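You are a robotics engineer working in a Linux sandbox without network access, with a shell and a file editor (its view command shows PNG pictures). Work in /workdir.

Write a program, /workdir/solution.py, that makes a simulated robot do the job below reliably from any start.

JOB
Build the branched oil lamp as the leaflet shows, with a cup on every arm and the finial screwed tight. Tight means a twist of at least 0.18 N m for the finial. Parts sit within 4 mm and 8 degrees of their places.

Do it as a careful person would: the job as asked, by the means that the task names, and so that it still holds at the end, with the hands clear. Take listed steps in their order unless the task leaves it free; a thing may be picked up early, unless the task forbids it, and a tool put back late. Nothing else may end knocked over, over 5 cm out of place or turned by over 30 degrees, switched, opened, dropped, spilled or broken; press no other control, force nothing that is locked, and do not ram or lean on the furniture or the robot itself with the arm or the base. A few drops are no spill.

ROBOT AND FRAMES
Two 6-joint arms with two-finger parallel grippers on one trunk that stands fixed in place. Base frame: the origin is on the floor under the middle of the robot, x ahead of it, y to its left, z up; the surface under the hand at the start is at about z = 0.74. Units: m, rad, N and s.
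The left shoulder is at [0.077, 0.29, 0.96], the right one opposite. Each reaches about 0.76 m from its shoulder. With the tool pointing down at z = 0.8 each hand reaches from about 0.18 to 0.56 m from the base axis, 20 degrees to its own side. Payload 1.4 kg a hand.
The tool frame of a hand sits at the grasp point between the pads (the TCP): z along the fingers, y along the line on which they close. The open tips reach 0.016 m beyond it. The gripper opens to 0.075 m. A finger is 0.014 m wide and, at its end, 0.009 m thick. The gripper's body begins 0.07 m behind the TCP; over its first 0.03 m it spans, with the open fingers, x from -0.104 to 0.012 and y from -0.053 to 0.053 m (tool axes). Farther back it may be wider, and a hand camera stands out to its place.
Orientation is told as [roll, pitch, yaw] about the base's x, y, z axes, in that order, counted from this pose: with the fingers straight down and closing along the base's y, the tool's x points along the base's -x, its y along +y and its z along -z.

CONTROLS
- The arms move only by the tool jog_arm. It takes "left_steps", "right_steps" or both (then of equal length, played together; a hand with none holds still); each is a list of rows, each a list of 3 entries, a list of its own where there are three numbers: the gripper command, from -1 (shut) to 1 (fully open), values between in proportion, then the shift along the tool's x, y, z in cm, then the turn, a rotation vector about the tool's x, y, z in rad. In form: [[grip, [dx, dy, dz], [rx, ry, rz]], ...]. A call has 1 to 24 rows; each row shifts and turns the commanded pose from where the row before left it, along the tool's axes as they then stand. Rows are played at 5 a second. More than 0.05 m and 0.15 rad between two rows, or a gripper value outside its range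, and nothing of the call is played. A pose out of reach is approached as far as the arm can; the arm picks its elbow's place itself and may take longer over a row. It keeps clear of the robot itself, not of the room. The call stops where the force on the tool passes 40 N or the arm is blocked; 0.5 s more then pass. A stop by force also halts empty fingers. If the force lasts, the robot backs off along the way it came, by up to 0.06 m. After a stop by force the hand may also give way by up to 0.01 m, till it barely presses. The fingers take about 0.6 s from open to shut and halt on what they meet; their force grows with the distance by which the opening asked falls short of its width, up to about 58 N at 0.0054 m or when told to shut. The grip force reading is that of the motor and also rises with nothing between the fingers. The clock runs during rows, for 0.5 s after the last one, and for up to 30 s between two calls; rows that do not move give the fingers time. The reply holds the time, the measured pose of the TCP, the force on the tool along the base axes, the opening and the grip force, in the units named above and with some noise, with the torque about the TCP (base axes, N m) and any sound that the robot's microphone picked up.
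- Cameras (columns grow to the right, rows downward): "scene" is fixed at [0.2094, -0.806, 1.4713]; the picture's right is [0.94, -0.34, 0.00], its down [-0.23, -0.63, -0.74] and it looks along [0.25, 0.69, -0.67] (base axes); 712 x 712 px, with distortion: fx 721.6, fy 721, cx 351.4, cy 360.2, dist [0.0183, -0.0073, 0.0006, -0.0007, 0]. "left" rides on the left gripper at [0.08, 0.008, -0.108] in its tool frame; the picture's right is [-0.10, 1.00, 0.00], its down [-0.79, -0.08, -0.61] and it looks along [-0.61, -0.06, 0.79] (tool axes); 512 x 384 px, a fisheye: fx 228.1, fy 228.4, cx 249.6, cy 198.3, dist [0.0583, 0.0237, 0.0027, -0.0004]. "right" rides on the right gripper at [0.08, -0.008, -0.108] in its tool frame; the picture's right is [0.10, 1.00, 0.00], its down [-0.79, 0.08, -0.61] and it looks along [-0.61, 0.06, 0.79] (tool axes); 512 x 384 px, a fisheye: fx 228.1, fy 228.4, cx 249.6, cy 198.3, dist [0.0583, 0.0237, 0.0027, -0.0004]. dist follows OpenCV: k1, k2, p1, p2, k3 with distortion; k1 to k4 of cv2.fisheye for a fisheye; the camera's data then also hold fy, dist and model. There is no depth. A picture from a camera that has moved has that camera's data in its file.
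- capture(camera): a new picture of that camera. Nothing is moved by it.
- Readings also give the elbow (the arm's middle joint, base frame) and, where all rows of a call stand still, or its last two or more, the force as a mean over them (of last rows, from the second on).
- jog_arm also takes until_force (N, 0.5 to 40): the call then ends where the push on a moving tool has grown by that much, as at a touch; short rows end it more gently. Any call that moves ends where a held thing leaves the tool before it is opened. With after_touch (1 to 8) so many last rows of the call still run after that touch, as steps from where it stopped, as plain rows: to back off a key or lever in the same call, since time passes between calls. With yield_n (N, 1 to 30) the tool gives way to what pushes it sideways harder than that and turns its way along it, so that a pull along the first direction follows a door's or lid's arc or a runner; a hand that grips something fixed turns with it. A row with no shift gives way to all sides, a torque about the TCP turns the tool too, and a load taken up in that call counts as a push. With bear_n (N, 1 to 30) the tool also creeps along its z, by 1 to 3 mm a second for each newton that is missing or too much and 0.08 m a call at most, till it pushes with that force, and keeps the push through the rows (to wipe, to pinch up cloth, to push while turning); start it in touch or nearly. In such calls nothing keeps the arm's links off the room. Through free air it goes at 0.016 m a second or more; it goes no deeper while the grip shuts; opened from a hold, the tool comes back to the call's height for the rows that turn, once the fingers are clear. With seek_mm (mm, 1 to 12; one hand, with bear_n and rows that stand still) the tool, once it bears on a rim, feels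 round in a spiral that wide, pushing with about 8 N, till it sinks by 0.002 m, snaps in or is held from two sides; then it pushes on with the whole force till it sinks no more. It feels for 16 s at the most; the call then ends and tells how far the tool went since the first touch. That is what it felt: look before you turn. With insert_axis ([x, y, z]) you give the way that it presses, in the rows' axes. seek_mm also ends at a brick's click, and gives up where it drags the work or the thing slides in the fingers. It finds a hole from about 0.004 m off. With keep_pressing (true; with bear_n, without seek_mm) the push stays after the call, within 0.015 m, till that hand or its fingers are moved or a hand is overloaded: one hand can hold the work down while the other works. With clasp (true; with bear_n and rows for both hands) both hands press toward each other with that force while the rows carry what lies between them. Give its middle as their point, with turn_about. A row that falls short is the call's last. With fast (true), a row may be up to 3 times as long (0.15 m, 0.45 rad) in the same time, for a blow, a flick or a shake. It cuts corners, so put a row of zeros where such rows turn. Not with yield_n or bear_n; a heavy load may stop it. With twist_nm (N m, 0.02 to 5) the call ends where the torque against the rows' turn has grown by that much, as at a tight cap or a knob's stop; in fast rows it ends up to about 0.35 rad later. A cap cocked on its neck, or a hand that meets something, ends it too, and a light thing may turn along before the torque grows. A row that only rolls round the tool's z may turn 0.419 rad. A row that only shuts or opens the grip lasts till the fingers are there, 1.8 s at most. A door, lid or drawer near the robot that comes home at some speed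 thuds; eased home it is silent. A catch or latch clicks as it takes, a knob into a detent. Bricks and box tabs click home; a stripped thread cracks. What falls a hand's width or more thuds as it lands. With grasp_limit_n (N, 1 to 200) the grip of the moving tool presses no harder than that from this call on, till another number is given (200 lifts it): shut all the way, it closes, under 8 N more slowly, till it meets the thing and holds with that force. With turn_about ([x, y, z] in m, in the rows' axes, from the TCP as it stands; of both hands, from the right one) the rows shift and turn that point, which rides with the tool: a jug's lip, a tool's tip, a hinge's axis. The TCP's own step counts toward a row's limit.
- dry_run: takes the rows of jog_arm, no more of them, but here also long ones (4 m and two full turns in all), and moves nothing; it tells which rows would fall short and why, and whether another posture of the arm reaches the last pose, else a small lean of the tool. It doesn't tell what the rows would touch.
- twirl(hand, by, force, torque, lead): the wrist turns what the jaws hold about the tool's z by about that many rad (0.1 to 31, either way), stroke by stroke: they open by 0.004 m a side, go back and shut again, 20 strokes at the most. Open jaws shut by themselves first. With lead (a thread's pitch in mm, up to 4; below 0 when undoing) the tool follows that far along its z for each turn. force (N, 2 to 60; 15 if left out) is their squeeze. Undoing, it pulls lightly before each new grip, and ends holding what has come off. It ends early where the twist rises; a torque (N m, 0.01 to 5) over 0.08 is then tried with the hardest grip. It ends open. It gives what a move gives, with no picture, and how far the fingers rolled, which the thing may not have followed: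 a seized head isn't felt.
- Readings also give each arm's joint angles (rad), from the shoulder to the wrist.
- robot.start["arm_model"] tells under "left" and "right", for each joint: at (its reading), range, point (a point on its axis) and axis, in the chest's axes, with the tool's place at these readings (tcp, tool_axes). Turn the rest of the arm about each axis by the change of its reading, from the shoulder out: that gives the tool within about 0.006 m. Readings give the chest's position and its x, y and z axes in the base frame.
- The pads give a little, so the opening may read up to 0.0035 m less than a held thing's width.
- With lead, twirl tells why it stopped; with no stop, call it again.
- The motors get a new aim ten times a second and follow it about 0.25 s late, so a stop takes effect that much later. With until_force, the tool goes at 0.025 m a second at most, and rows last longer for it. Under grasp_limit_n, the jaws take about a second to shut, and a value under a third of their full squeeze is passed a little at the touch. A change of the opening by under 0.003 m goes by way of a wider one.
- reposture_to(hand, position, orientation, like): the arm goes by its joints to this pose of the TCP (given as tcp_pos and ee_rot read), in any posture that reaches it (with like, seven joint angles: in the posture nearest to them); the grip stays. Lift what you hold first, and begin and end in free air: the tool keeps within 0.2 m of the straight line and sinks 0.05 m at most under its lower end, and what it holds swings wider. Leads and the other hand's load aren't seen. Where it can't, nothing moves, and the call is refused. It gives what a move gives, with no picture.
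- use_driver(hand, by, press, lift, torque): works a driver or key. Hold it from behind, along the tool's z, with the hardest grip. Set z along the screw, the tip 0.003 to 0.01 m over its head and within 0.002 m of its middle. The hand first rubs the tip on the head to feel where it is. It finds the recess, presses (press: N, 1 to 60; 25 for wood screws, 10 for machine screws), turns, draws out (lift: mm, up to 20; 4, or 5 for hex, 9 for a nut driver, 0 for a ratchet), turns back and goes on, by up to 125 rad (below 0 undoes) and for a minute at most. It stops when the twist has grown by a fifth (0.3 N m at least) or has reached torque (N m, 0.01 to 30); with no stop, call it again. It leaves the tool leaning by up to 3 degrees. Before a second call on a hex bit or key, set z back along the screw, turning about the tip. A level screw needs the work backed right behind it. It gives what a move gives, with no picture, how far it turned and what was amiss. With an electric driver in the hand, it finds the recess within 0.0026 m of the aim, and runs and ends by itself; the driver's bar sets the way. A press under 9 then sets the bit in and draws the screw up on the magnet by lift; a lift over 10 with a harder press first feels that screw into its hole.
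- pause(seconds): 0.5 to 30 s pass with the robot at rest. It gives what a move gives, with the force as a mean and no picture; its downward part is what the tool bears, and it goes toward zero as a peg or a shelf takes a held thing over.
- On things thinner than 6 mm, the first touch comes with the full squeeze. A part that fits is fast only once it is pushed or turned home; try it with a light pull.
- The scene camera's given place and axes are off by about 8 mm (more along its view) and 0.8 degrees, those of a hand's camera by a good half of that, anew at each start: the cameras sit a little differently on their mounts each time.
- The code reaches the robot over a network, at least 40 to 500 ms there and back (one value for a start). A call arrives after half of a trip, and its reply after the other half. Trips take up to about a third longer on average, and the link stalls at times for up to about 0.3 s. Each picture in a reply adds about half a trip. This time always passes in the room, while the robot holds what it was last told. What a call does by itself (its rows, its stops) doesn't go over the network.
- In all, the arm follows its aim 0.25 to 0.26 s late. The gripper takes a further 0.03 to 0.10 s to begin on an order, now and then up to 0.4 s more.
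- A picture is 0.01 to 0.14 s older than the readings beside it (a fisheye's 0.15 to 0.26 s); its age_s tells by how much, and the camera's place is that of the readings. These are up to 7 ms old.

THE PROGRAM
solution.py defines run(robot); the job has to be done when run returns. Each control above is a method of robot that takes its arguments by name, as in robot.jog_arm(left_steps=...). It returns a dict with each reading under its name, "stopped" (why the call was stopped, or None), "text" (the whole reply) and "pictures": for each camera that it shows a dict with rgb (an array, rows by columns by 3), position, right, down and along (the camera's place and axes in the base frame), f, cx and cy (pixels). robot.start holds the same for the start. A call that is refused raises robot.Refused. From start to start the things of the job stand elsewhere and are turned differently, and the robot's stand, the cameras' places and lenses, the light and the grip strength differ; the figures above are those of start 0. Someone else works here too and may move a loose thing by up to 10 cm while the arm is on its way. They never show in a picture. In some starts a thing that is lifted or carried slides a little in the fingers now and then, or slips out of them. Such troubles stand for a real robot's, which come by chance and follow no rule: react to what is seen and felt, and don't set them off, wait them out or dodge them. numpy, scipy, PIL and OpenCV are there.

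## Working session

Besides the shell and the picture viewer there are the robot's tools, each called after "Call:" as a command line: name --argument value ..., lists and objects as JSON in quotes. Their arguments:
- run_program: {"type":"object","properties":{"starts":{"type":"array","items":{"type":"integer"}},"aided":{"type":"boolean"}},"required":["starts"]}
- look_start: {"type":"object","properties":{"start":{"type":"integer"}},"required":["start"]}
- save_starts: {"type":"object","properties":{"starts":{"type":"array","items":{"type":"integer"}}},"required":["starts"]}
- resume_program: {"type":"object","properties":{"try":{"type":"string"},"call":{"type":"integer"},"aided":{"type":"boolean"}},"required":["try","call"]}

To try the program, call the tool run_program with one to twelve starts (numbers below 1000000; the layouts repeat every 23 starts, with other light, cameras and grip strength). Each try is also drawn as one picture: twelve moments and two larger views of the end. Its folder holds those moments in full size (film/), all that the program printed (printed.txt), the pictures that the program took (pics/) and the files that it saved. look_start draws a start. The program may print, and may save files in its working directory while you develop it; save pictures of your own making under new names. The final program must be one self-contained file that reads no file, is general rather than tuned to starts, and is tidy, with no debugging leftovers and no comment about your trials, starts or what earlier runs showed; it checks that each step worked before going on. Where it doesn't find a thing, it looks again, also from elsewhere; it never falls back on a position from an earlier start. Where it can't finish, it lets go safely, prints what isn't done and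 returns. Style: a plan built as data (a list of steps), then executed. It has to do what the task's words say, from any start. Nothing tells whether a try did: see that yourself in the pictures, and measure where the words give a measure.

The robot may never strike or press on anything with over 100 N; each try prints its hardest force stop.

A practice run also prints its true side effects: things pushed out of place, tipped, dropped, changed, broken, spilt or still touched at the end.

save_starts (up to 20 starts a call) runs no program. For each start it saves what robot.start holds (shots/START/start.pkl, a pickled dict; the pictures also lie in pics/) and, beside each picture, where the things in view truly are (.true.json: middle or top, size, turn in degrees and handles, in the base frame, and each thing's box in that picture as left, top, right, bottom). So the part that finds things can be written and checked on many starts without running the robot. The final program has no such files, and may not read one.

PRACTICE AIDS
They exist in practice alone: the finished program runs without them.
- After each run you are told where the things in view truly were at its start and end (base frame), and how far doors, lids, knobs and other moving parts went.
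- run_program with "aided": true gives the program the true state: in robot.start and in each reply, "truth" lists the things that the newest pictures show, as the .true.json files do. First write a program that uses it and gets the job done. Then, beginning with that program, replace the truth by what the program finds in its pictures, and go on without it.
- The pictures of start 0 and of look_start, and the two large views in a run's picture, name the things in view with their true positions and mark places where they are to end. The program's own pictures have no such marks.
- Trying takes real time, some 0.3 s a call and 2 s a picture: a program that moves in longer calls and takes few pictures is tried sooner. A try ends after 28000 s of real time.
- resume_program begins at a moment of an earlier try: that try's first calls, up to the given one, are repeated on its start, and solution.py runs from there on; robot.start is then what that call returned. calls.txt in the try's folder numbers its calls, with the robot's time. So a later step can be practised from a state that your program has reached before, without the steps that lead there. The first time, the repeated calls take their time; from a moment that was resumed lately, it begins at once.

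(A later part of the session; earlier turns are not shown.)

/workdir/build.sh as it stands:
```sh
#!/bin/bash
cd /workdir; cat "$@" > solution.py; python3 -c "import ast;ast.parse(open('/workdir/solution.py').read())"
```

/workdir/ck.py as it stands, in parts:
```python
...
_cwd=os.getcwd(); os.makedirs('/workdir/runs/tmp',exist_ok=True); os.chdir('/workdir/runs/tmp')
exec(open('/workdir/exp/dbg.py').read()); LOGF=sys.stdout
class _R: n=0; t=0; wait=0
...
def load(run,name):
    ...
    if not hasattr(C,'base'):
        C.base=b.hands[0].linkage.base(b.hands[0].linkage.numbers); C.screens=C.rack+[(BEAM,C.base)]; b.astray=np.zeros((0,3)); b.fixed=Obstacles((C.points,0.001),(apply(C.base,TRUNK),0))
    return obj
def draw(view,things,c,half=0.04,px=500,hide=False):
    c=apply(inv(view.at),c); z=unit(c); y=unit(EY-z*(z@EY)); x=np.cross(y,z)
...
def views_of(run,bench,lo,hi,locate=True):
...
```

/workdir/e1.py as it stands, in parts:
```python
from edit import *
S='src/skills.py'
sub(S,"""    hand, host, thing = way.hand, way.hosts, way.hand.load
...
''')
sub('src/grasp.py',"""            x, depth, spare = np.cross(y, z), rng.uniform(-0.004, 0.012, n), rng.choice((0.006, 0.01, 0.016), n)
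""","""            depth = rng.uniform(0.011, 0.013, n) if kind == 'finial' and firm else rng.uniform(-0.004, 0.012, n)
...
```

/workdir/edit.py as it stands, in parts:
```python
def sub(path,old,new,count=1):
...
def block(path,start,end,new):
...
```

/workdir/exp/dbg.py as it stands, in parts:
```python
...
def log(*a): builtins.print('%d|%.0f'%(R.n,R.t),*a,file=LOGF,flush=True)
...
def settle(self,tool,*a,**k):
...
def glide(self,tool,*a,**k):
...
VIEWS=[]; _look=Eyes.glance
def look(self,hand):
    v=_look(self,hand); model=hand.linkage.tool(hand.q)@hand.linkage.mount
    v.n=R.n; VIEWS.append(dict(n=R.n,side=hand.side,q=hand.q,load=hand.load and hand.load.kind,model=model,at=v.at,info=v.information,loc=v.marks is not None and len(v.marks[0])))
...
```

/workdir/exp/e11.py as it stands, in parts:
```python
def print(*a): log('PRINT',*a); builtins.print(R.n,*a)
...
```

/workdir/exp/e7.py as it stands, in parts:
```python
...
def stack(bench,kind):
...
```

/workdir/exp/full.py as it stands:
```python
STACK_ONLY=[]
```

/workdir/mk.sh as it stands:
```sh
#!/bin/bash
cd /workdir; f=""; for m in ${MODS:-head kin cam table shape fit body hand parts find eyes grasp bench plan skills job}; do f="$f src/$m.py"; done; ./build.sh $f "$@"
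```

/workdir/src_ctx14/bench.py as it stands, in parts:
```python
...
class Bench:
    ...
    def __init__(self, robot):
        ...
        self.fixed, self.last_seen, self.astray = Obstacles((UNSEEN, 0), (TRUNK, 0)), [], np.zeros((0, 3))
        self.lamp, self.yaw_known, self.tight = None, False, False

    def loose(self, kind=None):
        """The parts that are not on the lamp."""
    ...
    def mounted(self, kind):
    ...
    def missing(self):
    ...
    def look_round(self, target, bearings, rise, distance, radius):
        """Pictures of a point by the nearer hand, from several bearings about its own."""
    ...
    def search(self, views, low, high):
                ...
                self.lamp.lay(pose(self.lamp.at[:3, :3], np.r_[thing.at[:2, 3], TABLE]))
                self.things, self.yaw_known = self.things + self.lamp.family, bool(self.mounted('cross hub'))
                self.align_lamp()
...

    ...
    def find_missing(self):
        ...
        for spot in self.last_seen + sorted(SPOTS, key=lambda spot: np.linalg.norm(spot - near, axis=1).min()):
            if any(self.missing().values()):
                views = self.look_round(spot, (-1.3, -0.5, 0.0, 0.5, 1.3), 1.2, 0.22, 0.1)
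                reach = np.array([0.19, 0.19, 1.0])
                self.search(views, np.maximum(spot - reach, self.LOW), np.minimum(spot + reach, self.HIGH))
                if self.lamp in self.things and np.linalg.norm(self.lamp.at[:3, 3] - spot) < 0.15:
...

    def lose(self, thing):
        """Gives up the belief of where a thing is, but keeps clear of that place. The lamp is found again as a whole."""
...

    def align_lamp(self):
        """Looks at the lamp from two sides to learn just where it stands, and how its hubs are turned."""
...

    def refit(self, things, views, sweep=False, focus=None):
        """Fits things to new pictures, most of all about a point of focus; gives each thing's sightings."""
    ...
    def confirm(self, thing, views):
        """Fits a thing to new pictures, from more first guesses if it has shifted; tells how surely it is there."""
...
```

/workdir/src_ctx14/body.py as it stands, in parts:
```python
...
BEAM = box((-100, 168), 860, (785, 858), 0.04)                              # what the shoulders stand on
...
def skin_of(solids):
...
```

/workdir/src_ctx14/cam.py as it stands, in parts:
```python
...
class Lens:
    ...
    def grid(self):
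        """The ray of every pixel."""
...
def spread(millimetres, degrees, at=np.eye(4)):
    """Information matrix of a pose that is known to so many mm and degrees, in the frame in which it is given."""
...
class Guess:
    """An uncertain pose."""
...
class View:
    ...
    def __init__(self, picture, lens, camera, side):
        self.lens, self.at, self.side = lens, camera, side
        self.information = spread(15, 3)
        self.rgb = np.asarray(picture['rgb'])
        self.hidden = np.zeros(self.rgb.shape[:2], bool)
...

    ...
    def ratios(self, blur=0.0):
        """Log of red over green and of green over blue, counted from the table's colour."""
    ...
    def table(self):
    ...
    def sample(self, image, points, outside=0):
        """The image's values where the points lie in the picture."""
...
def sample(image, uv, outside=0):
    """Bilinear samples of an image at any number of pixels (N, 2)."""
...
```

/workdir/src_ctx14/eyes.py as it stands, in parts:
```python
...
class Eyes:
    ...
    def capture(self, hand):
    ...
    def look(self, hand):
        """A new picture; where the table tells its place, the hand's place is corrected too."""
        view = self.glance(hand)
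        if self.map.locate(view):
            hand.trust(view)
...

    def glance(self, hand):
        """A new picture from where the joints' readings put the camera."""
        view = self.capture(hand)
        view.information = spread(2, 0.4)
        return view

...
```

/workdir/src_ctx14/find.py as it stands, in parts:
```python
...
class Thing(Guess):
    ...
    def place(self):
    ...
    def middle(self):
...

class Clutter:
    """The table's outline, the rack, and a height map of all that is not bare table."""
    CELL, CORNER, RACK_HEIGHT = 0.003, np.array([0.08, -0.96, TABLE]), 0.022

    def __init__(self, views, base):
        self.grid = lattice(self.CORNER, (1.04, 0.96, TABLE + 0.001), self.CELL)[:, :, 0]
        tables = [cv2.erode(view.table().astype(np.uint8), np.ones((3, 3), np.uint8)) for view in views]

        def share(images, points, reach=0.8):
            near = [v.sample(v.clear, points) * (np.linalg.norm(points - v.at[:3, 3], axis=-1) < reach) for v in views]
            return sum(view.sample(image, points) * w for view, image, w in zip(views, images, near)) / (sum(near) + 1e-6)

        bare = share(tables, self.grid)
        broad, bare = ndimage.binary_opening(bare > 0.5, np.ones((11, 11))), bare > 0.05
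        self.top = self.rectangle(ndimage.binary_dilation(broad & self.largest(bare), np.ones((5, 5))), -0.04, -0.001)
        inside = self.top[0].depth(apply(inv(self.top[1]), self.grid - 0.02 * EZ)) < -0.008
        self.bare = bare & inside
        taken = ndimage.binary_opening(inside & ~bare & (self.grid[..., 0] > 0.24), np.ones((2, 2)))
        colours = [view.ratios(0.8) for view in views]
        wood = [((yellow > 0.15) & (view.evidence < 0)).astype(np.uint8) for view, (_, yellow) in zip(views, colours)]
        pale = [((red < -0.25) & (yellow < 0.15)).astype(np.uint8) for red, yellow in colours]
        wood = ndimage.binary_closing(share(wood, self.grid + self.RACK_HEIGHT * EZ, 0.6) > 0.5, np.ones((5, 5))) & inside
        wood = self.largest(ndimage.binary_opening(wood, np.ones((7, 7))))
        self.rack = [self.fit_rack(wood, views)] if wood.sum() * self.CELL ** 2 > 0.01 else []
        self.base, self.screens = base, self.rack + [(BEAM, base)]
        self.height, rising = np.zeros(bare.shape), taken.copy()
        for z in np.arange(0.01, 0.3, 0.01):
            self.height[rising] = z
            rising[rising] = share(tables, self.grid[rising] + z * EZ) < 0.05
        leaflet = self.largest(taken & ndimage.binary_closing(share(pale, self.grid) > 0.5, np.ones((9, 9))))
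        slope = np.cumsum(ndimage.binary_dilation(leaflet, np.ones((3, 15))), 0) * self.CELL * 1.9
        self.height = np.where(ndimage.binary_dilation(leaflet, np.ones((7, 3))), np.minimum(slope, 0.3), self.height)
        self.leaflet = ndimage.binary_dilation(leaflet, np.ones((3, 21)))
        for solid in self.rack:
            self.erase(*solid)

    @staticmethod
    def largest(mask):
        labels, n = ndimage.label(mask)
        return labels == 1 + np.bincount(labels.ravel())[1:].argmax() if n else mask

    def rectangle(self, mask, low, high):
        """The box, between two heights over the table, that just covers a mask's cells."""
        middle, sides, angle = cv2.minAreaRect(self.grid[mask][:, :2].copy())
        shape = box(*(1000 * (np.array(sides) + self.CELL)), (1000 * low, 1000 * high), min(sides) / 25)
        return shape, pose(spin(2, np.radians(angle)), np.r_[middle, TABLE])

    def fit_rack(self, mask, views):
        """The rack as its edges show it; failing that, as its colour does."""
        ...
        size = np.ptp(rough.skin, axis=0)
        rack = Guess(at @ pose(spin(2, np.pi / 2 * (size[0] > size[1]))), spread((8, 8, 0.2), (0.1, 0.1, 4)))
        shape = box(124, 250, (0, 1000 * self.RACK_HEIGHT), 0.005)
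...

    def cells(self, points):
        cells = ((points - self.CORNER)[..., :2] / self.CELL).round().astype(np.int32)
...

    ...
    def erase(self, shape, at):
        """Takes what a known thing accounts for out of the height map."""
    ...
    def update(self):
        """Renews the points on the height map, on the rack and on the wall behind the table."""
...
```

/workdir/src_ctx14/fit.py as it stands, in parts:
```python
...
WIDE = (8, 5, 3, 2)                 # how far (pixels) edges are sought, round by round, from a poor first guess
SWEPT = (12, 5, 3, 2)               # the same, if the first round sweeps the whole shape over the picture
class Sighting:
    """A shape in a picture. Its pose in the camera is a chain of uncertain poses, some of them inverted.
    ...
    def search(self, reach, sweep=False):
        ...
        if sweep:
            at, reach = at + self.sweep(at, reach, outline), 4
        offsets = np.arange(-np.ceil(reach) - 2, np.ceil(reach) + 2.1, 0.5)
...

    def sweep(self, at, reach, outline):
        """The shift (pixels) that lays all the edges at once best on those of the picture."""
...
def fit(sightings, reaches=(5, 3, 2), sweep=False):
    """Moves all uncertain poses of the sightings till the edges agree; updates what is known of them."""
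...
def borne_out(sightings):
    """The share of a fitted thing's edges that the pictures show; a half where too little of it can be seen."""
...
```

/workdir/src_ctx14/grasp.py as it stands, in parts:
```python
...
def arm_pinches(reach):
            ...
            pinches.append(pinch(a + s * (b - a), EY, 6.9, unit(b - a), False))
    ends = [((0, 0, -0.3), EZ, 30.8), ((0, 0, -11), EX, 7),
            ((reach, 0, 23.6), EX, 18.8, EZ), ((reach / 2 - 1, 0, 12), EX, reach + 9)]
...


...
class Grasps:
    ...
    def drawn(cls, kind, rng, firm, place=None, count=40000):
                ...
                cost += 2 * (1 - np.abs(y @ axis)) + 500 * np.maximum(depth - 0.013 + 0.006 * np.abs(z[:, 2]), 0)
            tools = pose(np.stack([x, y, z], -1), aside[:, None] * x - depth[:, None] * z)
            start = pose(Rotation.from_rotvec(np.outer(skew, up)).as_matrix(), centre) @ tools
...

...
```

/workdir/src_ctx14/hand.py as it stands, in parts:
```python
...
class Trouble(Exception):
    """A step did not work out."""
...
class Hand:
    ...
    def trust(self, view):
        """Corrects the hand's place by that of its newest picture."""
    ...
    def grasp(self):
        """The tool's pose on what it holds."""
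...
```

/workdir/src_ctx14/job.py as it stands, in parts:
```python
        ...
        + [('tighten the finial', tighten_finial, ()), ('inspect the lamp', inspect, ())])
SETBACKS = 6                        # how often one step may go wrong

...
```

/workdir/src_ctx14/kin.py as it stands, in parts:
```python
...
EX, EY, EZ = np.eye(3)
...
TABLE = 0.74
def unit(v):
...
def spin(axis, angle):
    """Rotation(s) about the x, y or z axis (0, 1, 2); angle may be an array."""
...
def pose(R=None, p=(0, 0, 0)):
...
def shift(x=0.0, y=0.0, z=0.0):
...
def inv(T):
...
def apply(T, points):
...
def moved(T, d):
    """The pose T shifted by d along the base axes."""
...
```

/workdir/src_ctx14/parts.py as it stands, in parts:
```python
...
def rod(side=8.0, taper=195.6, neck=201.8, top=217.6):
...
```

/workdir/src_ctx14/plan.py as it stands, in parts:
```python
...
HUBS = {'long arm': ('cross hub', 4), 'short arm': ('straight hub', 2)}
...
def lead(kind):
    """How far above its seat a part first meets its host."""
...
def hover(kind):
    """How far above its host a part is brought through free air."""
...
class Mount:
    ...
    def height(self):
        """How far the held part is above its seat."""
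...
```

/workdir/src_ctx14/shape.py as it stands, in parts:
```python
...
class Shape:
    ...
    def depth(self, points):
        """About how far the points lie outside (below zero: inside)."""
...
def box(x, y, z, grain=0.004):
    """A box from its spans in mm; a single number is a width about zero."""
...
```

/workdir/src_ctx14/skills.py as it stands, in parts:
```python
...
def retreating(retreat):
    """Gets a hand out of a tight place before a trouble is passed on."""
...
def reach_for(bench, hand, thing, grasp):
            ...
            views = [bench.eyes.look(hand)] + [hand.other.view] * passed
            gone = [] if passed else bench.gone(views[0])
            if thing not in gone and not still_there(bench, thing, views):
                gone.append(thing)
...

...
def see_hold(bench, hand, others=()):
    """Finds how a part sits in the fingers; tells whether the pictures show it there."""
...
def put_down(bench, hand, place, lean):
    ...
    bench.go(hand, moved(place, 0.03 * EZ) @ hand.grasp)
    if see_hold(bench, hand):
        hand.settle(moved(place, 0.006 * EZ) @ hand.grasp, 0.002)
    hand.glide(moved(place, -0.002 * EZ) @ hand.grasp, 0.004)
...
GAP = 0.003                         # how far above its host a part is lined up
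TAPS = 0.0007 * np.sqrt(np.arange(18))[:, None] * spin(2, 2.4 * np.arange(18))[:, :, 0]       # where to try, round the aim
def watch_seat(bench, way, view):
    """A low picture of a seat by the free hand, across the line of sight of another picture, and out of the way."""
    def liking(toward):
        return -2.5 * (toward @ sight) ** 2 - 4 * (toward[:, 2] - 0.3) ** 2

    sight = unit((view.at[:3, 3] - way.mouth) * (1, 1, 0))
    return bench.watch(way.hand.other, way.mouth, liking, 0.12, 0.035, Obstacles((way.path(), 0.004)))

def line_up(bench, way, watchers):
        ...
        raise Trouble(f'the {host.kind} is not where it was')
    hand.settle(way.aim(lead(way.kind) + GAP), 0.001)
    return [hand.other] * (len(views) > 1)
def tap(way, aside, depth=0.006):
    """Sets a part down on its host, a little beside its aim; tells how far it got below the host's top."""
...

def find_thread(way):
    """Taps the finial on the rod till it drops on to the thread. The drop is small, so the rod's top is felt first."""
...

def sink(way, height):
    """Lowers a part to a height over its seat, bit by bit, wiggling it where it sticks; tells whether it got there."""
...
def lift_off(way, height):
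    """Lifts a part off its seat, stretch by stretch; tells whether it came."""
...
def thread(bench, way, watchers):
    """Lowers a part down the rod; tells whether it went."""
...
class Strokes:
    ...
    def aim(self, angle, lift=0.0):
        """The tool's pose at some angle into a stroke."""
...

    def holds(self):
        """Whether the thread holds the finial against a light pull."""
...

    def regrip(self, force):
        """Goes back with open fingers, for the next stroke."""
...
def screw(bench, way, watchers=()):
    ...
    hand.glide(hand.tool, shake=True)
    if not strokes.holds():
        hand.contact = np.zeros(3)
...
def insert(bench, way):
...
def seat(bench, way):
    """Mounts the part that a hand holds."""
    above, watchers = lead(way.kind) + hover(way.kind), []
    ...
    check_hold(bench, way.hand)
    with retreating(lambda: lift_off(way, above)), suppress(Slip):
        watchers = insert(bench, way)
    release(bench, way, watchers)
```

```bash
cd /workdir; cat > p16.py <<'EOF'
from edit import *
# 1. sweep limit
sub('src/cam.py',"""        self.information = spread(15, 3)
        self.rgb""","""        self.information, self.roam = spread(15, 3), 12         # how far (pixels) a whole shape may lie off its guess
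        self.rgb""")
sub('src/fit.py',"at, reach = at + self.sweep(at, reach, outline), 4","at, reach = at + self.sweep(at, min(reach, self.view.roam), outline), 4")
sub('src/eyes.py','''        view = self.glance(hand)
        if self.map''','''        view = self.glance(hand, SWEPT[0])
        if self.map''')
sub('src/eyes.py','''    def glance(self, hand):
        """A new picture from where the joints' readings put the camera."""
        view = self.capture(hand)
        view.information = spread(2, 0.4)
''','''    def glance(self, hand, roam=5):
        """A new picture from where the joints' readings put the camera, of things whose places are well known."""
        view = self.capture(hand)
        view.information, view.roam = spread(2, 0.4), roam
''')
sub('exp/dbg.py',"""def look(self,hand):
    v=_look(self,hand);""","""def look(self,hand,*a):
    v=_look(self,hand,*a);""")
# 4, 5, wide pinch
sub('src/grasp.py',"((0, 0, -11), EX, 7)","((0, 0, -13.5), EX, 7)")
sub('src/grasp.py',"""            tools = pose(np.stack([x, y, z], -1)""","""            if kind in HUBS and firm:               # nor should that disc hide the peg from the hand's camera
                cost += np.exp(-((unit(0.08 * x - 0.108 * z) - unit((1, 0, 0.11))) ** 2).sum(1) / 0.12 ** 2)
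            if kind == 'straight hub' and axis[0]:  # held by its ends, it is harder to line up
                cost += 0.4
            tools = pose(np.stack([x, y, z], -1)""")
# 6
sub('src/job.py',"SETBACKS = 6                        #","SETBACKS = 12                       #")
# 2. finial
sub('src/skills.py',"""    sight = unit((view.at[:3, 3] - way.mouth) * (1, 1, 0))
""","""    sight = way.hand.tool[:3, 1] if way.kind == 'finial' else unit((view.at[:3, 3] - way.mouth) * (1, 1, 0))
""")
sub('src/skills.py','''    """A low picture of a seat by the free hand, across the line of sight of another picture, and out of the way."""
''','''    """A low picture of a seat by the free hand, from out of the way.

    It looks across the line of sight of another picture; the finial, though, shows only between the fingers."""
''')
sub('src/skills.py',"hand.settle(way.aim(lead(way.kind) + GAP), 0.001)","hand.settle(way.aim(lead(way.kind) + (hover(way.kind) if way.kind == 'finial' else GAP)), 0.001)")
block('src/skills.py','def find_thread(way):','def sink(way','''def caught(hand):
    """Whether the thread holds the finial against a light pull."""
    tool = hand.tool
    hand.glide(moved(tool, 0.008 * EZ), 0.003)
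    log('  pulled', (hand.tool - tool)[:3, 3] * 1e3)
    return (hand.tool - tool)[2, 3] < 0.0015


def find_thread(way):
    """Taps the finial on the rod till it drops on to the thread. The drop is small, so the rod's top is felt first."""
    hand, depths = way.hand, []
    for side in (-0.006, 0.006) * 2:
        if caught(hand):
            return True
        depths.append(tap(way, side * hand.tool[:3, 1], 0.009))
        if side > 0:
            hand.load.at = hand.load.at @ shift(z=min(depths[-2:]))
    return any(caught(hand) or tap(way, 1.4 * aside, 0.009) > 0.0012 for aside in TAPS) or caught(hand)


''')
block('src/skills.py','    def holds(self):','    def regrip(self','')
sub('src/skills.py',"if not strokes.holds():","if not caught(hand):")
sub('src/skills.py','''    """Mounts the part that a hand holds."""''','''    """Mounts the part that a hand holds. One that can't be lifted off again is let go where it is."""''')
sub('src/skills.py',"""    with retreating(lambda: lift_off(way, above)), suppress(Slip):
        watchers = insert(bench, way)
""","""    try:
        watchers = insert(bench, way)
    except Trouble as trouble:
        if not isinstance(trouble, Slip) and lift_off(way, above):
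            raise
""")
sub('src/bench.py',"self.things, self.yaw_known = self.things + self.lamp.family,","self.things, self.yaw_known = self.loose() + self.lamp.family,")
EOF
python3 p16.py; cat > u28.py <<'EOF'
exec(open('/workdir/ck.py').read())
import sys
for run in sys.argv[1:]:
    b=load(run,'boot')[0]; shape,at=b.clutter.rack[0]
    top=apply(at,shape.skin); top=top[top[:,2]>TABLE+0.02]
    out=[]
    for v in views_of(run,b,0,9999,False):
        near=np.linalg.norm(top-v.at[:3,3],axis=1)<0.35
        shown=(v.sample(v.clear,top)>0.9)&near
        if shown.sum()<30: continue
        bare=v.sample(cv2.erode(v.table().astype(np.uint8),np.ones((9,9),np.uint8)),top[shown])
        out.append((v.n,int(shown.sum()),int(bare.sum())))
    builtins.print(run,len(top),len(out),[o for o in out if o[2]>5][:40])
EOF
export OMP_NUM_THREADS=1; (python3 u28.py 028_start69 028_start70 028_start71 028_start72 & python3 u28.py 028_start81 028_start84 028_start86 028_start88; wait)
```

```text
028_start69 1189 79 []
028_start70 1189 115 []
028_start71 1189 113 []
028_start72 1189 31 [(450, 405, 288), (454, 371, 265), (457, 524, 342), (460, 567, 347), (464, 601, 342), (469, 730, 312), (471, 902, 466), (475, 587, 489), (477, 341, 263), (481, 1040, 411), (483, 1060, 367), (493, 1075, 336), (495, 1064, 76)]
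028_start81 1189 96 []
028_start84 1189 115 []
028_start86 1189 137 []
028_start88 1189 69 [(370, 125, 8), (806, 904, 14)]
```

```bash
cd /workdir; cat > p17.py <<'EOF'
from edit import *
block('src/find.py','''        tables = [cv2.erode(view.table()''','''    @staticmethod
    def largest''','''        tables = [cv2.erode(view.table().astype(np.uint8), np.ones((3, 3), np.uint8)) for view in views]
        bare = share(views, tables, self.grid)
        broad, bare = ndimage.binary_opening(bare > 0.5, np.ones((11, 11))), bare > 0.05
        self.top = self.rectangle(ndimage.binary_dilation(broad & self.largest(bare), np.ones((5, 5))), -0.04, -0.001)
        self.bare, self.base, self.rack = bare & self.inside, base, []
        taken = ndimage.binary_opening(self.inside & ~bare & (self.grid[..., 0] > 0.24), np.ones((2, 2)))
        self.height, rising = np.zeros(bare.shape), taken.copy()
        for z in np.arange(0.01, 0.3, 0.01):
            self.height[rising] = z
            rising[rising] = share(views, tables, self.grid[rising] + z * EZ) < 0.05
        pale = [((red < -0.25) & (yellow < 0.15)).astype(np.uint8) for red, yellow in (view.ratios(0.8) for view in views)]
        leaflet = self.largest(taken & ndimage.binary_closing(share(views, pale, self.grid) > 0.5, np.ones((9, 9))))
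        slope = np.cumsum(ndimage.binary_dilation(leaflet, np.ones((3, 15))), 0) * self.CELL * 1.9
        self.height = np.where(ndimage.binary_dilation(leaflet, np.ones((7, 3))), np.minimum(slope, 0.3), self.height)
        self.leaflet = ndimage.binary_dilation(leaflet, np.ones((3, 21)))
        self.find_rack(views)

    @property
    def inside(self):
        return self.top[0].depth(apply(inv(self.top[1]), self.grid - 0.02 * EZ)) < -0.008

    @property
    def screens(self):
        """What may hide a part, besides other parts."""
        return self.rack + [(BEAM, self.base)]

    def find_rack(self, views):
        wood = [((view.ratios(0.8)[1] > 0.15) & (view.evidence < 0)).astype(np.uint8) for view in views]
        wood = ndimage.binary_closing(share(views, wood, self.grid + self.RACK_HEIGHT * EZ, 0.6) > 0.5, np.ones((5, 5)))
        wood = self.largest(ndimage.binary_opening(wood & self.inside, np.ones((7, 7))))
        if wood.sum() * self.CELL ** 2 > 0.01:
            self.rack = [self.fit_rack(wood, views)]
            self.erase(*self.rack[0])

    def rack_gone(self, view):
        """Whether a picture shows bare table where the rack should be."""
        top = skin_of(self.rack)
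        top = top[(top[:, 2] > TABLE + 0.02) & (np.linalg.norm(top - view.at[:3, 3], axis=1) < 0.35)]
        return view.sample(cv2.erode(view.table().astype(np.uint8), np.ones((9, 9), np.uint8)), top).sum() > 40

''')
sub('src/find.py','''class Clutter:
''','''def share(views, images, points, reach=0.8):
    """In which share of the views within reach the points are marked, given an image of marks for each."""
    near = [v.sample(v.clear, points) * (np.linalg.norm(points - v.at[:3, 3], axis=-1) < reach) for v in views]
    return sum(view.sample(image, points) * w for view, image, w in zip(views, images, near)) / (sum(near) + 1e-6)


class Clutter:
''')
sub('src/find.py','def share(views','def voted(views')
s=open('src/find.py').read().replace('share(views,','voted(views,'); open('src/find.py','w').write(s)
sub('src/bench.py',"self.lamp, self.yaw_known, self.tight = None, False, False","self.lamp, self.yaw_known, self.tight, self.rack_moved = None, False, False, False")
sub('src/bench.py',"""            if any(self.missing().values()):
                views = self.look_round(spot, (-1.3, -0.5, 0.0, 0.5, 1.3), 1.2, 0.22, 0.1)
                reach = np.array([0.19, 0.19, 1.0])
""","""            if self.rack_moved or any(self.missing().values()):
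                views = self.look_round(spot, (-1.3, -0.5, 0.0, 0.5, 1.3), 1.2, 0.22, 0.1)
                if any(map(self.clutter.rack_gone, views)):
                    self.clutter.find_rack(views)
                reach, self.rack_moved = np.array([0.19, 0.19, 1.0]), False
""")
sub('src/bench.py','''    def align_lamp(self):''','''    def check_rack(self, view):
        """If a picture shows that the rack has been moved, it has to be found anew, and so have the parts on it."""
        if self.clutter.rack_gone(view):
            shape, at = self.clutter.rack[0]
            self.rack_moved, self.last_seen = True, [at[:3, 3]] + self.last_seen
            for thing in self.loose():
                if not thing.host and shape.depth(apply(inv(at), np.r_[thing.middle[:2], TABLE + 0.01])) < 0:
                    self.lose(thing)
            raise Trouble('the rack is not where it was')

    def align_lamp(self):''')
sub('src/skills.py',"""            gone = [] if passed else bench.gone(views[0])
""","""            bench.check_rack(views[0])
            gone = [] if passed else bench.gone(views[0])
""")
sub('src/skills.py',"""    if see_hold(bench, hand):
        hand.settle(moved(place, 0.006""","""    seen = see_hold(bench, hand)
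    bench.check_rack(hand.view)
    if seen:
        hand.settle(moved(place, 0.006""")
sub('ck.py',"""    return obj
def draw""","""    C.__dict__.pop('screens',None); b.__dict__.setdefault('rack_moved',False)
    for h in b.hands:
        if h.view: h.view.__dict__.setdefault('roam',12)
    return obj
def draw""")
EOF
python3 p17.py; grep -n "def skin_of" -A4 src/*.py; cat mock.py; cat mockall.sh ms.sh; cat dev.py
```

```text
src/body.py:38:def skin_of(solids):
src/body.py-39-    return np.vstack([apply(at, shape.skin) for shape, at in solids] + [np.zeros((0, 3))])
src/body.py-40-
src/body.py-41-
src/body.py-42-class Obstacles:
exec(open('/workdir/dev.py').read())
import traceback, builtins
os.makedirs('runs/mock',exist_ok=True)
class Mock:
    class Refused(Exception): pass
    def __init__(s):
        s.start=pickle.load(open('/workdir/shots/0/start.pkl','rb')); s.r=dict(s.start); s.calls=s.pics=s.rows=0; s.block={k:0 for k in SIDES}; s.bench=None
        s.T={k:pose(Rotation.from_euler('xyz',s.r[k+'_ee_rot']).as_matrix()@DOWN,s.r[k+'_tcp_pos']) for k in SIDES}
    def jog_arm(s,**k):
        s.calls+=1; text=''
        for side in SIDES:
            Q=[]
            for g,d,r in k.get(side+'_steps',[]):
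                assert np.linalg.norm(d)<=5 and np.linalg.norm(r)<=(0.419 if abs(r[0])+abs(r[1])+np.abs(d).sum()<1e-9 else 0.15),(d,r)
                T=s.T[side]@twist(np.r_[np.array(d)/100,r]); s.rows+=1
                q,room=inverse(side,T)
                if min((q-Q_LOW).min(),(Q_HIGH-q).min())<-0.01 or room<-0.3: text='out of reach'; log('   MOCK out of reach',side,np.degrees(q).round()); break
                s.T[side]=T; w=0.0375*(g+1); Q.append(q)
                if w>s.block[side]: s.block[side]=0
                s.r[side+'_width']=max(w,s.block[side])
            s.r[side+'_tcp_pos']=s.T[side][:3,3]; s.r[side+'_ee_rot']=Rotation.from_matrix(s.T[side][:3,:3]@DOWN).as_euler('xyz')
        return dict(s.r,stopped=None,text=text)
def log(*a): builtins.print('%d'%M.calls,*a,file=LOGF,flush=True)
print=log; SETBACKS=2; said=lambda r:''
class S:
    support,count=0.9,100
def look(self,hand):
    M.pics+=1; v=View(M.start['pictures'][hand.side],hand.lens,hand.place,hand.side); v.q=hand.q; hand.view=v; return v
Eyes.look=Eyes.glance=look; Hand.STIFFNESS=Hand.STIFFNESS*1e9
Bench.confirm=lambda self,t,v:True
Bench.refit=lambda self,things,views,*a:{t:[S] for t in things}
Bench.gone=lambda self,v:[]; Bench.brass_at=lambda *a:(1,100)
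def align_lamp(self):
    v=self.look_round(apply(self.lamp.at,0.11*EZ),(-0.7,0.7),0.7,0.19,0.1)
    if len(v)<2: log('   WARN align views',len(v))
Bench.align_lamp=align_lamp
Strokes.twist=property(lambda s:0.4*(s.turned+s.angle>8)); Strokes.holds=lambda s:True
_regrip=Strokes.regrip
def regrip(s,f):
    try: _regrip(s,f)
    except Slip: pass
    M.block[s.hand.side]=0.0264
Strokes.regrip=regrip
def unshape(d): s=Shape(); s.__dict__.update(d); return s
def survey(self):
    B=pickle.load(open(f'ds/{N}_bench.pkl','rb')); C=self.clutter=Clutter.__new__(Clutter); C.__dict__.update(B['clutter'])
    C.top=(unshape(B['top'][0]),B['top'][1]); C.rack=[(unshape(s),a) for s,a in B['rack']]; C.base=np.eye(4); C.screens=C.rack+[(BEAM,C.base)]
    for h in self.hands: self.park(h)
    if not any(k=='foot' for k,_ in B['things']): B['things']+=[(k,a) for k,a,*_ in pickle.load(open(f'ds/{N}_found.pkl','rb')) if k=='foot']
    for k,at in B['things']:
        t=Thing(k,at)
        if k=='foot': self.lamp=t; t.at=pose(spin(2,N*1.0),np.r_[at[:2,3],TABLE]); Thing('rod',t.at).put(t,t.at,spread(0.2,0.1))
        self.things+=t.family
    self.fixed=Obstacles((C.points,0.001),(TRUNK,0)); self.eyes.map=True; self.align_lamp()
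Bench.survey=survey
Bench.search=lambda *a:0
_take=take_hold
def take_hold(hand,thing,grasp,*a):
    M.block[hand.side]=float(grasp.width); _take(hand,thing,grasp,*a)
    if thing.kind!='foot': thing.at=inv(hand.linkage.mount)@twist(hand.rng.normal(0,1,6)*[5e-4,2e-4,7e-4,0.004,0.015,0.004])@hand.linkage.mount@thing.at
def traced(name):
    f=globals()[name]
    def g(*a,**k):
        t=time.process_time(); c=M.calls; r=f(*a,**k)
        d=[x.side if isinstance(x,Hand) else '%s%s'%(x.kind,x.middle[:2].round(2)) if isinstance(x,Thing) else x.hand.side+' pivot %.2f drop %.3f'%(x.pivot,x.drop) if isinstance(x,Mount) else '' for x in a]
        log('  ',name,*[x for x in d if x],'cpu %.1f'%(time.process_time()-t),len(r) if isinstance(r,list) else '' if r is None else bool(r)); STAT[name]=STAT.get(name,0)+1; return r
    globals()[name]=g
for name in os.environ.get('TR','pick put_down slide hand_over seat plan_direct plan_pass plan_stagings plan_slides').split(): traced(name)
_watch=Bench.watch
def watch(self,hand,*a,**k):
    t=time.process_time(); r=_watch(self,hand,*a,**k)
    if r: d=r[0].at[:3,3]-a[0]; log('   VP',hand.side,'span %.2f elev %.0f az %.0f'%(np.linalg.norm(d),np.degrees(np.arcsin(unit(d)[2])),np.degrees(np.arctan2(d[1],d[0]))%360),'cpu %.1f'%(time.process_time()-t))
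    if not r: log('   WARN no viewpoint',hand.side,a[0].round(3)); STAT['noview']=STAT.get('noview',0)+1
    return r
Bench.watch=watch
_follow=Hand.follow
def follow(self,tools,*a,**k):
    if BENCH.lamp and len(tools):
        q=self.joints(np.array(tools))[0]; near=[t for t in BENCH.things if np.linalg.norm(t.middle-self.tool[:3,3])<0.0 or t.host is self]
        r=BENCH.obstacles([x for t in near for x in t.family]+(self.other.guests)).room(self.solids(q))
        if r.min()<-0.001: log('   WARN glide room %.1f'%(r.min()*1e3),self.side,traceback.extract_stack()[-3].name,traceback.extract_stack()[-4].name); STAT['tight']=STAT.get('tight',0)+1
    return _follow(self,tools,*a,**k)
Hand.follow=follow
if __name__=='__main__':
  for N in map(int,sys.argv[1:]):
    LOGF=open(f'runs/mock/{N}.txt','w'); M=Mock(); STAT={}; t0=time.process_time(); BENCH=Bench(M); done='all'
    try:
        name=''
        def logged(n,f):
            def g(*a): log(n); f(*a)
            return g
        un=carry_out(BENCH,[(n,logged(n,f),a) for n,f,a in PLAN])
        if un: done='FAIL ['+un[0]+']'
    except Exception: log(traceback.format_exc()); done='EXC '+name
    builtins.print(N,done,'calls',M.calls,'rows',M.rows,'pics',M.pics,'cpu %.0f'%(time.process_time()-t0),{k:v for k,v in STAT.items() if not k.startswith(('plan','best','seat'))},flush=True)
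#!/bin/bash
cd /workdir; export OMP_NUM_THREADS=1; echo ${@:-$(seq 23 45)} | xargs -n1 -P2 python3 mock.py > v/mock.txt 2>&1; sort v/mock.txt
#!/bin/bash
grep  "pick\|mount \|hand_over\|slide \|place the" runs/mock/$1.txt | grep -v "plan_" | cut -c1-110 | sed 's/cpu [0-9.]*//; s/^[0-9]* *//; s/mount /#/; s/ of [0-9]//; s/pick //; s/right/R/; s/left/L/; s/hand_over/HO/' | uniq | awk '{printf "%s; ", $0}' | tr -s ' '; echo
import sys,pickle,json,time,os
sys.path.insert(0,'/workdir')
for f in os.environ.get('MODS','head kin cam table shape fit body hand parts find eyes grasp bench plan skills job').split():
    exec(compile(open(f'/workdir/src/{f}.py').read(),f'/workdir/src/{f}.py','exec'))
from mont import mont
np.set_printoptions(precision=4,suppress=True,linewidth=170)
U=np.array([1000]*3+[57.3]*3)
exec(open('/workdir/lg.py').read())
```

```bash
cd /workdir; python3 - <<'EOF'
from edit import *
sub('src/bench.py',"if any(map(self.clutter.rack_gone, views)):","if self.rack_moved:")
sub('mock.py',"Strokes.holds=lambda s:True","caught=lambda h:True; Clutter.rack_gone=lambda s,v:False")
sub('mock.py',"; C.screens=C.rack+[(BEAM,C.base)]","")
sub('mock.py',"def look(self,hand):","def look(self,hand,*a):")
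sub('ck.py',"C.screens=C.rack+[(BEAM,C.base)]; ","")
EOF
cat > u29.py <<'EOF'
exec(open('/workdir/ck.py').read())
b=load('028_start72','boot')[0]; C=b.clutter
builtins.print(C.rack[0][1][:3,3],np.degrees(np.arctan2(*C.rack[0][1][1::-1,0])))
V=views_of('028_start72',b,455,500)
builtins.print([(v.n,v.marks is not None,bool(C.rack_gone(v))) for v in V])
V=[v for v in V if 475<=v.n<=495]
C.find_rack(V); C.update()
builtins.print(C.rack[0][1][:3,3],np.degrees(np.arctan2(*C.rack[0][1][1::-1,0])),np.ptp(C.rack[0][0].skin,axis=0),[bool(C.rack_gone(v)) for v in V])
cv2.imwrite('/workdir/v/m.png',np.hstack([draw(v,C.rack,C.rack[0][1][:3,3],0.2,400) for v in V[:4]])[...,::-1])
EOF
export OMP_NUM_THREADS=1; python3 u29.py; ./mockall.sh 26 27
```

```text
[0.49 0.29 0.74] 93.36194549723358
[(457, True, True), (460, True, True), (464, True, True), (469, True, True), (471, True, True), (473, True, False), (475, True, True), (477, True, True), (481, True, True), (483, True, True), (493, True, True), (495, True, True)]
[0.45 0.38 0.74] 24.774826049804688 [0.26 0.15 0.02] [True, True, False, False, False, False]
26 all calls 540 rows 6230 pics 279 cpu 75 {'slide': 1, 'pick': 21, 'hand_over': 5, 'tight': 1, 'put_down': 2}
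27 all calls 643 rows 7252 pics 320 cpu 242 {'pick': 28, 'tight': 2, 'put_down': 9, 'slide': 1, 'hand_over': 6}
```

View /workdir/v/m.png

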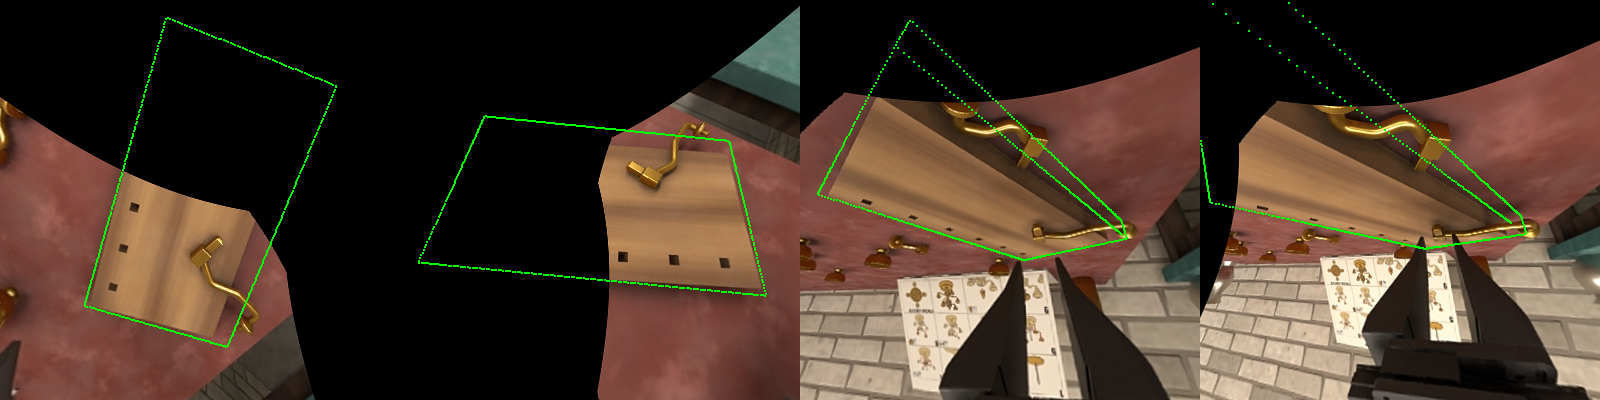

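```bash
cd /workdir; python3 - <<'EOF'
from edit import *
sub('src/find.py',"""        top = skin_of(self.rack)
        top = top[""","""        top = np.vstack([apply(at, shape.skin * (0.75, 0.75, 1)) for shape, at in self.rack] + [np.zeros((0, 3))])
        top = top[""")
block('src/find.py',"        rack = Guess(at @ pose(spin(2, np.pi / 2","    def cells(self","""        shape, lengthwise = box(124, 250, (0, 1000 * self.RACK_HEIGHT), 0.005), pose(spin(2, np.pi / 2 * (size[0] > size[1])))
        for aside in (0, -0.012, 0.012):
            rack = Guess(at @ lengthwise @ shift(x=aside), spread((8, 8, 0.2), (0.1, 0.1, 4)))
            sightings = [Sighting(view, shape, [(Guess(view.at, view.information), True), (rack, False)], brass=False)
                         for view in views if np.linalg.norm(view.at[:3, 3] - at[:3, 3]) < 0.5]
            fit(sightings, (12,) + WIDE)
            if borne_out(sightings) > 0.4:
                return shape, rack.at
        return rough, at

""")
EOF
export OMP_NUM_THREADS=1; python3 u29.py; cat > u30.py <<'EOF'
exec(open('/workdir/ck.py').read())
b=load('028_start71','797')[0]
V=views_of('028_start71',b,790,812,False)
builtins.print([(v.n,v.side) for v in V],[(h.side,h.load and h.load.kind) for h in b.hands])
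EOF
python3 u30.py; W=170 ./lg.sh 028_start71 790 812 "settle\|glide"; cat tdet.py | head -30
```

```text
[0.49 0.29 0.74] 93.36194549723358
[(457, True, True), (460, True, True), (464, True, True), (469, True, True), (471, True, True), (473, True, False), (475, True, True), (477, True, True), (481, True, True), (483, True, True), (493, True, True), (495, True, True)]
[0.46 0.37 0.74] 116.52312560549315 [0.12 0.25 0.02] [False, False, False, False, False, False]
[(799, 'right'), (800, 'right'), (802, 'left'), (806, 'right'), (807, 'left'), (809, 'left')] [('left', None), ('right', 'straight hub')]
790|1795   tap [-2.1  -1.22] [-3.05 -2.51  1.16]
791|1797   tap [ 2.47 -0.54] [2.06 0.06 1.02]
792|1799   tap [-1.51  2.14] [-2.42  1.2   0.84]
793|1800   tap [-0.35 -2.69] [ 0.44 -1.13  1.01]
794|1802   tap [2.14 1.81] [2.12 1.37 1.07]
795|1804   tap [-2.88  0.12] [-2.65  1.27  1.19]
797|1807 PRINT mount straight hub 1 of 1: the straight hub does not go on the rod
797|1807   plan_direct right straight hub[ 358. -106.  994.] cpu 0.1 50
797|1807  > seat right straight hub pivot -0.00 drop 0.000 tilt 4
799|1812   fit straight hub [ 0.  -0.   0.1  0.  -0.1 -0. ] l=0.69 s=0.72/109 loc [1]
802|1817   fit straight hub [ 1.1 -0.5  3.   0.1  0.2 -0.1] l=0.64 s=0.70/109,0.91/22 | rod [-0.3  0.3 -0.1 -0.  -0.  -0.1] l=-0.02 s=0.64/91,0.56/96 loc [0, 1]
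802|1817   off [-0.42 -0.36 28.35  0.19 -0.12  0.05]
809|1835   fit straight hub [-4.7 -5.   1.9 -0.1  0.8  0.3] l=0.51 s=0.75/109,1.00/23,0.36/116 | rod [ 1.1 -0.3  0.  -0.  -0.  -0.1] l=0.00 s=0.49/65,0.71/96,0.55/89 loc 
809|1835   off [-7.63  0.94  4.67  0.29  0.61  0.29]
811|1841   tap [0. 0.] [0.02 0.55 0.11]
812|1843   tap [-0.52  0.47] [ 0.4   0.82 -0.12]
exec(open('dev.py').read())
NAMES={'lamp foot':'foot','long lamp arm':'long arm','short lamp arm':'short arm','oil cup':'cup','drip dish':'dish'}
def draw(V,things,path,ks):
    ims=[]
    for k in ks:
        v=V[k]; im=v.rgb.copy()
        for t in things:
            w,c=silhouette(v,*t.solid)
            if c.size: im[w][(widened(c,1)-c)>0]=(0,255,0)
            uv=v.pixels(t.middle); cv2.putText(im,t.kind[:2]+t.kind.split()[-1][0]+'%d'%(t.likeness*100),(int(uv[0])+8,int(uv[1])-8),0,0.35,(0,255,255),1)
        ims.append(im[:280])
    mont(ims,path,3)
tilt=lambda f: round(float(np.degrees(np.arccos(np.clip(f.at[2,2],-1,1)))))
if __name__=='__main__':
  for n in sys.argv[1:]:
    V,D=loadlog(f'ds/{n}.pkl'); t0=time.time()
    C=Clutter(V); tc=time.time()-t0; S=Search(V,[],C); F=S.run(np.array([0.12,-0.8,TABLE-0.0325]),np.array([0.8,0.8,TABLE+0.07]),COUNTS); dt=time.time()-t0
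    for f in F: C.erase(*f.solid)
    pickle.dump((C.height.astype(np.float32),C.cloud(),[(np.ptp(s.skin,axis=0),a) for s,a in C.rack]),open(f'ds/{n}_clutter.pkl','wb'))
    E=[];miss=[]
    for t in D['truth']:
        kind=NAMES.get(t['name'],t['name']); c=np.array(t['centre'])
        d=[(np.linalg.norm((f.middle-c)[:2]),f) for f in F if f.kind==kind]
        if not d or min(x[0] for x in d)>0.045:
            miss.append((kind,t['centre'][:2],t['tilt'],[(o.kind,round(float(o.likeness),2),tilt(o)) for _,o in S.log if np.linalg.norm((o.middle-c)[:2])<0.03][:3])); continue
        f=min(d,key=lambda x:x[0])[1]; E.append((f.middle-c)[:2])
        if abs(tilt(f)-t['tilt'])>10: miss.append(('tilt',kind,t['centre'][:2],t['tilt'],tilt(f)))
    miss+=[('tilt',f.kind,tilt(f)) for f in F if 'arm' not in f.kind and tilt(f)>5]
    short={k:v-sum(f.kind==k for f in F) for k,v in COUNTS.items() if v!=sum(f.kind==k for f in F)}
    rej=[t for _,t in S.log if min(np.linalg.norm(t.middle-f.middle) for f in F)>0.05]
```

```bash
cd /workdir; cat > u30.py <<'EOF'
exec(open('/workdir/ck.py').read())
for roam in (12,5):
    b=load('028_start71','797')[0]; L,Rr=b.hands; thing=Rr.load; rod=b.mounted('rod')[0]
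    V={v.n:v for v in views_of('028_start71',b,790,812,False)}
    def use(n,locate):
        v=V[n]; h=L if v.side=='left' else Rr
        h.q=v.q; v.at=h.place; h.view=v; v.roam=12 if locate else roam
        if locate and b.eyes.map.locate(v): h.trust(v)
        return v
    Rr.offset=np.eye(4); L.offset=np.eye(4)
    b.confirm(thing,[use(799,True)])
    mouth=apply(rod.place,np.array([0,0,0.218]))
    b.refit([thing,rod],[use(800,False),use(802,True)],True,mouth)
    builtins.print(roam,(thing.place[:3,3]-apply(rod.place,np.array([0,0,0.218])))*1e3)
    vs=[use(806,False),use(807,False)]; L.offset=np.eye(4); vs.append(use(809,True))
    b.refit([thing,rod],vs,True,mouth)
    builtins.print(roam,(thing.place[:3,3]-apply(rod.place,np.array([0,0,0.218])))*1e3)
EOF
export OMP_NUM_THREADS=1; python3 u30.py | cut -c1-220
```

```text
797|0   fit straight hub [ 0.  -0.   0.1  0.  -0.1 -0. ] l=0.69 s=0.72/109 loc [1]
797|0   fit straight hub [ 1.2 -0.5  3.1  0.1  0.2 -0.2] l=0.64 s=0.71/109,0.91/22 | rod [-0.4  0.3 -0.1 -0.  -0.  -0.1] l=-0.02 s=0.64/91,0.56/96 loc [0, 1]
12 [-0.16 -0.46 28.37]
797|0   fit straight hub [-4.9 -5.   1.9 -0.1  0.7  0.3] l=0.50 s=0.75/109,0.80/5,0.37/116 | rod [ 1.1 -0.3  0.  -0.   0.  -0.1] l=-0.01 s=0.57/63,0.72/96,0.54/88 loc [0, 0, 1]
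12 [-6.28 -4.87  4.53]
797|0   fit straight hub [ 0.  -0.   0.1  0.  -0.1 -0. ] l=0.69 s=0.72/109 loc [1]
797|0   fit straight hub [ 1.2 -0.5  3.1  0.1  0.2 -0.2] l=0.64 s=0.71/109,0.91/22 | rod [-0.4  0.3 -0.1 -0.  -0.  -0.1] l=-0.02 s=0.64/91,0.56/96 loc [0, 1]
5 [-0.16 -0.46 28.37]
797|0   fit straight hub [ 1.4 -0.9  1.3 -0.3 -0.   0.3] l=0.59 s=0.74/109,1.00/22,0.61/108 | rod [ 0.8 -0.4 -0.  -0.  -0.  -0.1] l=-0.07 s=0.54/58,0.67/96,0.55/88 loc [0, 0, 1]
5 [ 0.47 -0.62  3.97]
```

```bash
cd /workdir; cp -r src src_ctx16a; ./mk.sh exp/dbg.py exp/full.py exp/e11.py; python3 -c "import ast;ast.parse(open('solution.py').read())"; df -h /workdir | tail -1; du -sh runs; free -m | head -2
```

```text
/dev/vda        252G   11G   71G  13% /
8.4G	runs
               total        used        free      shared  buff/cache   available
Mem:            3987         421        3237          13         591        3565
```

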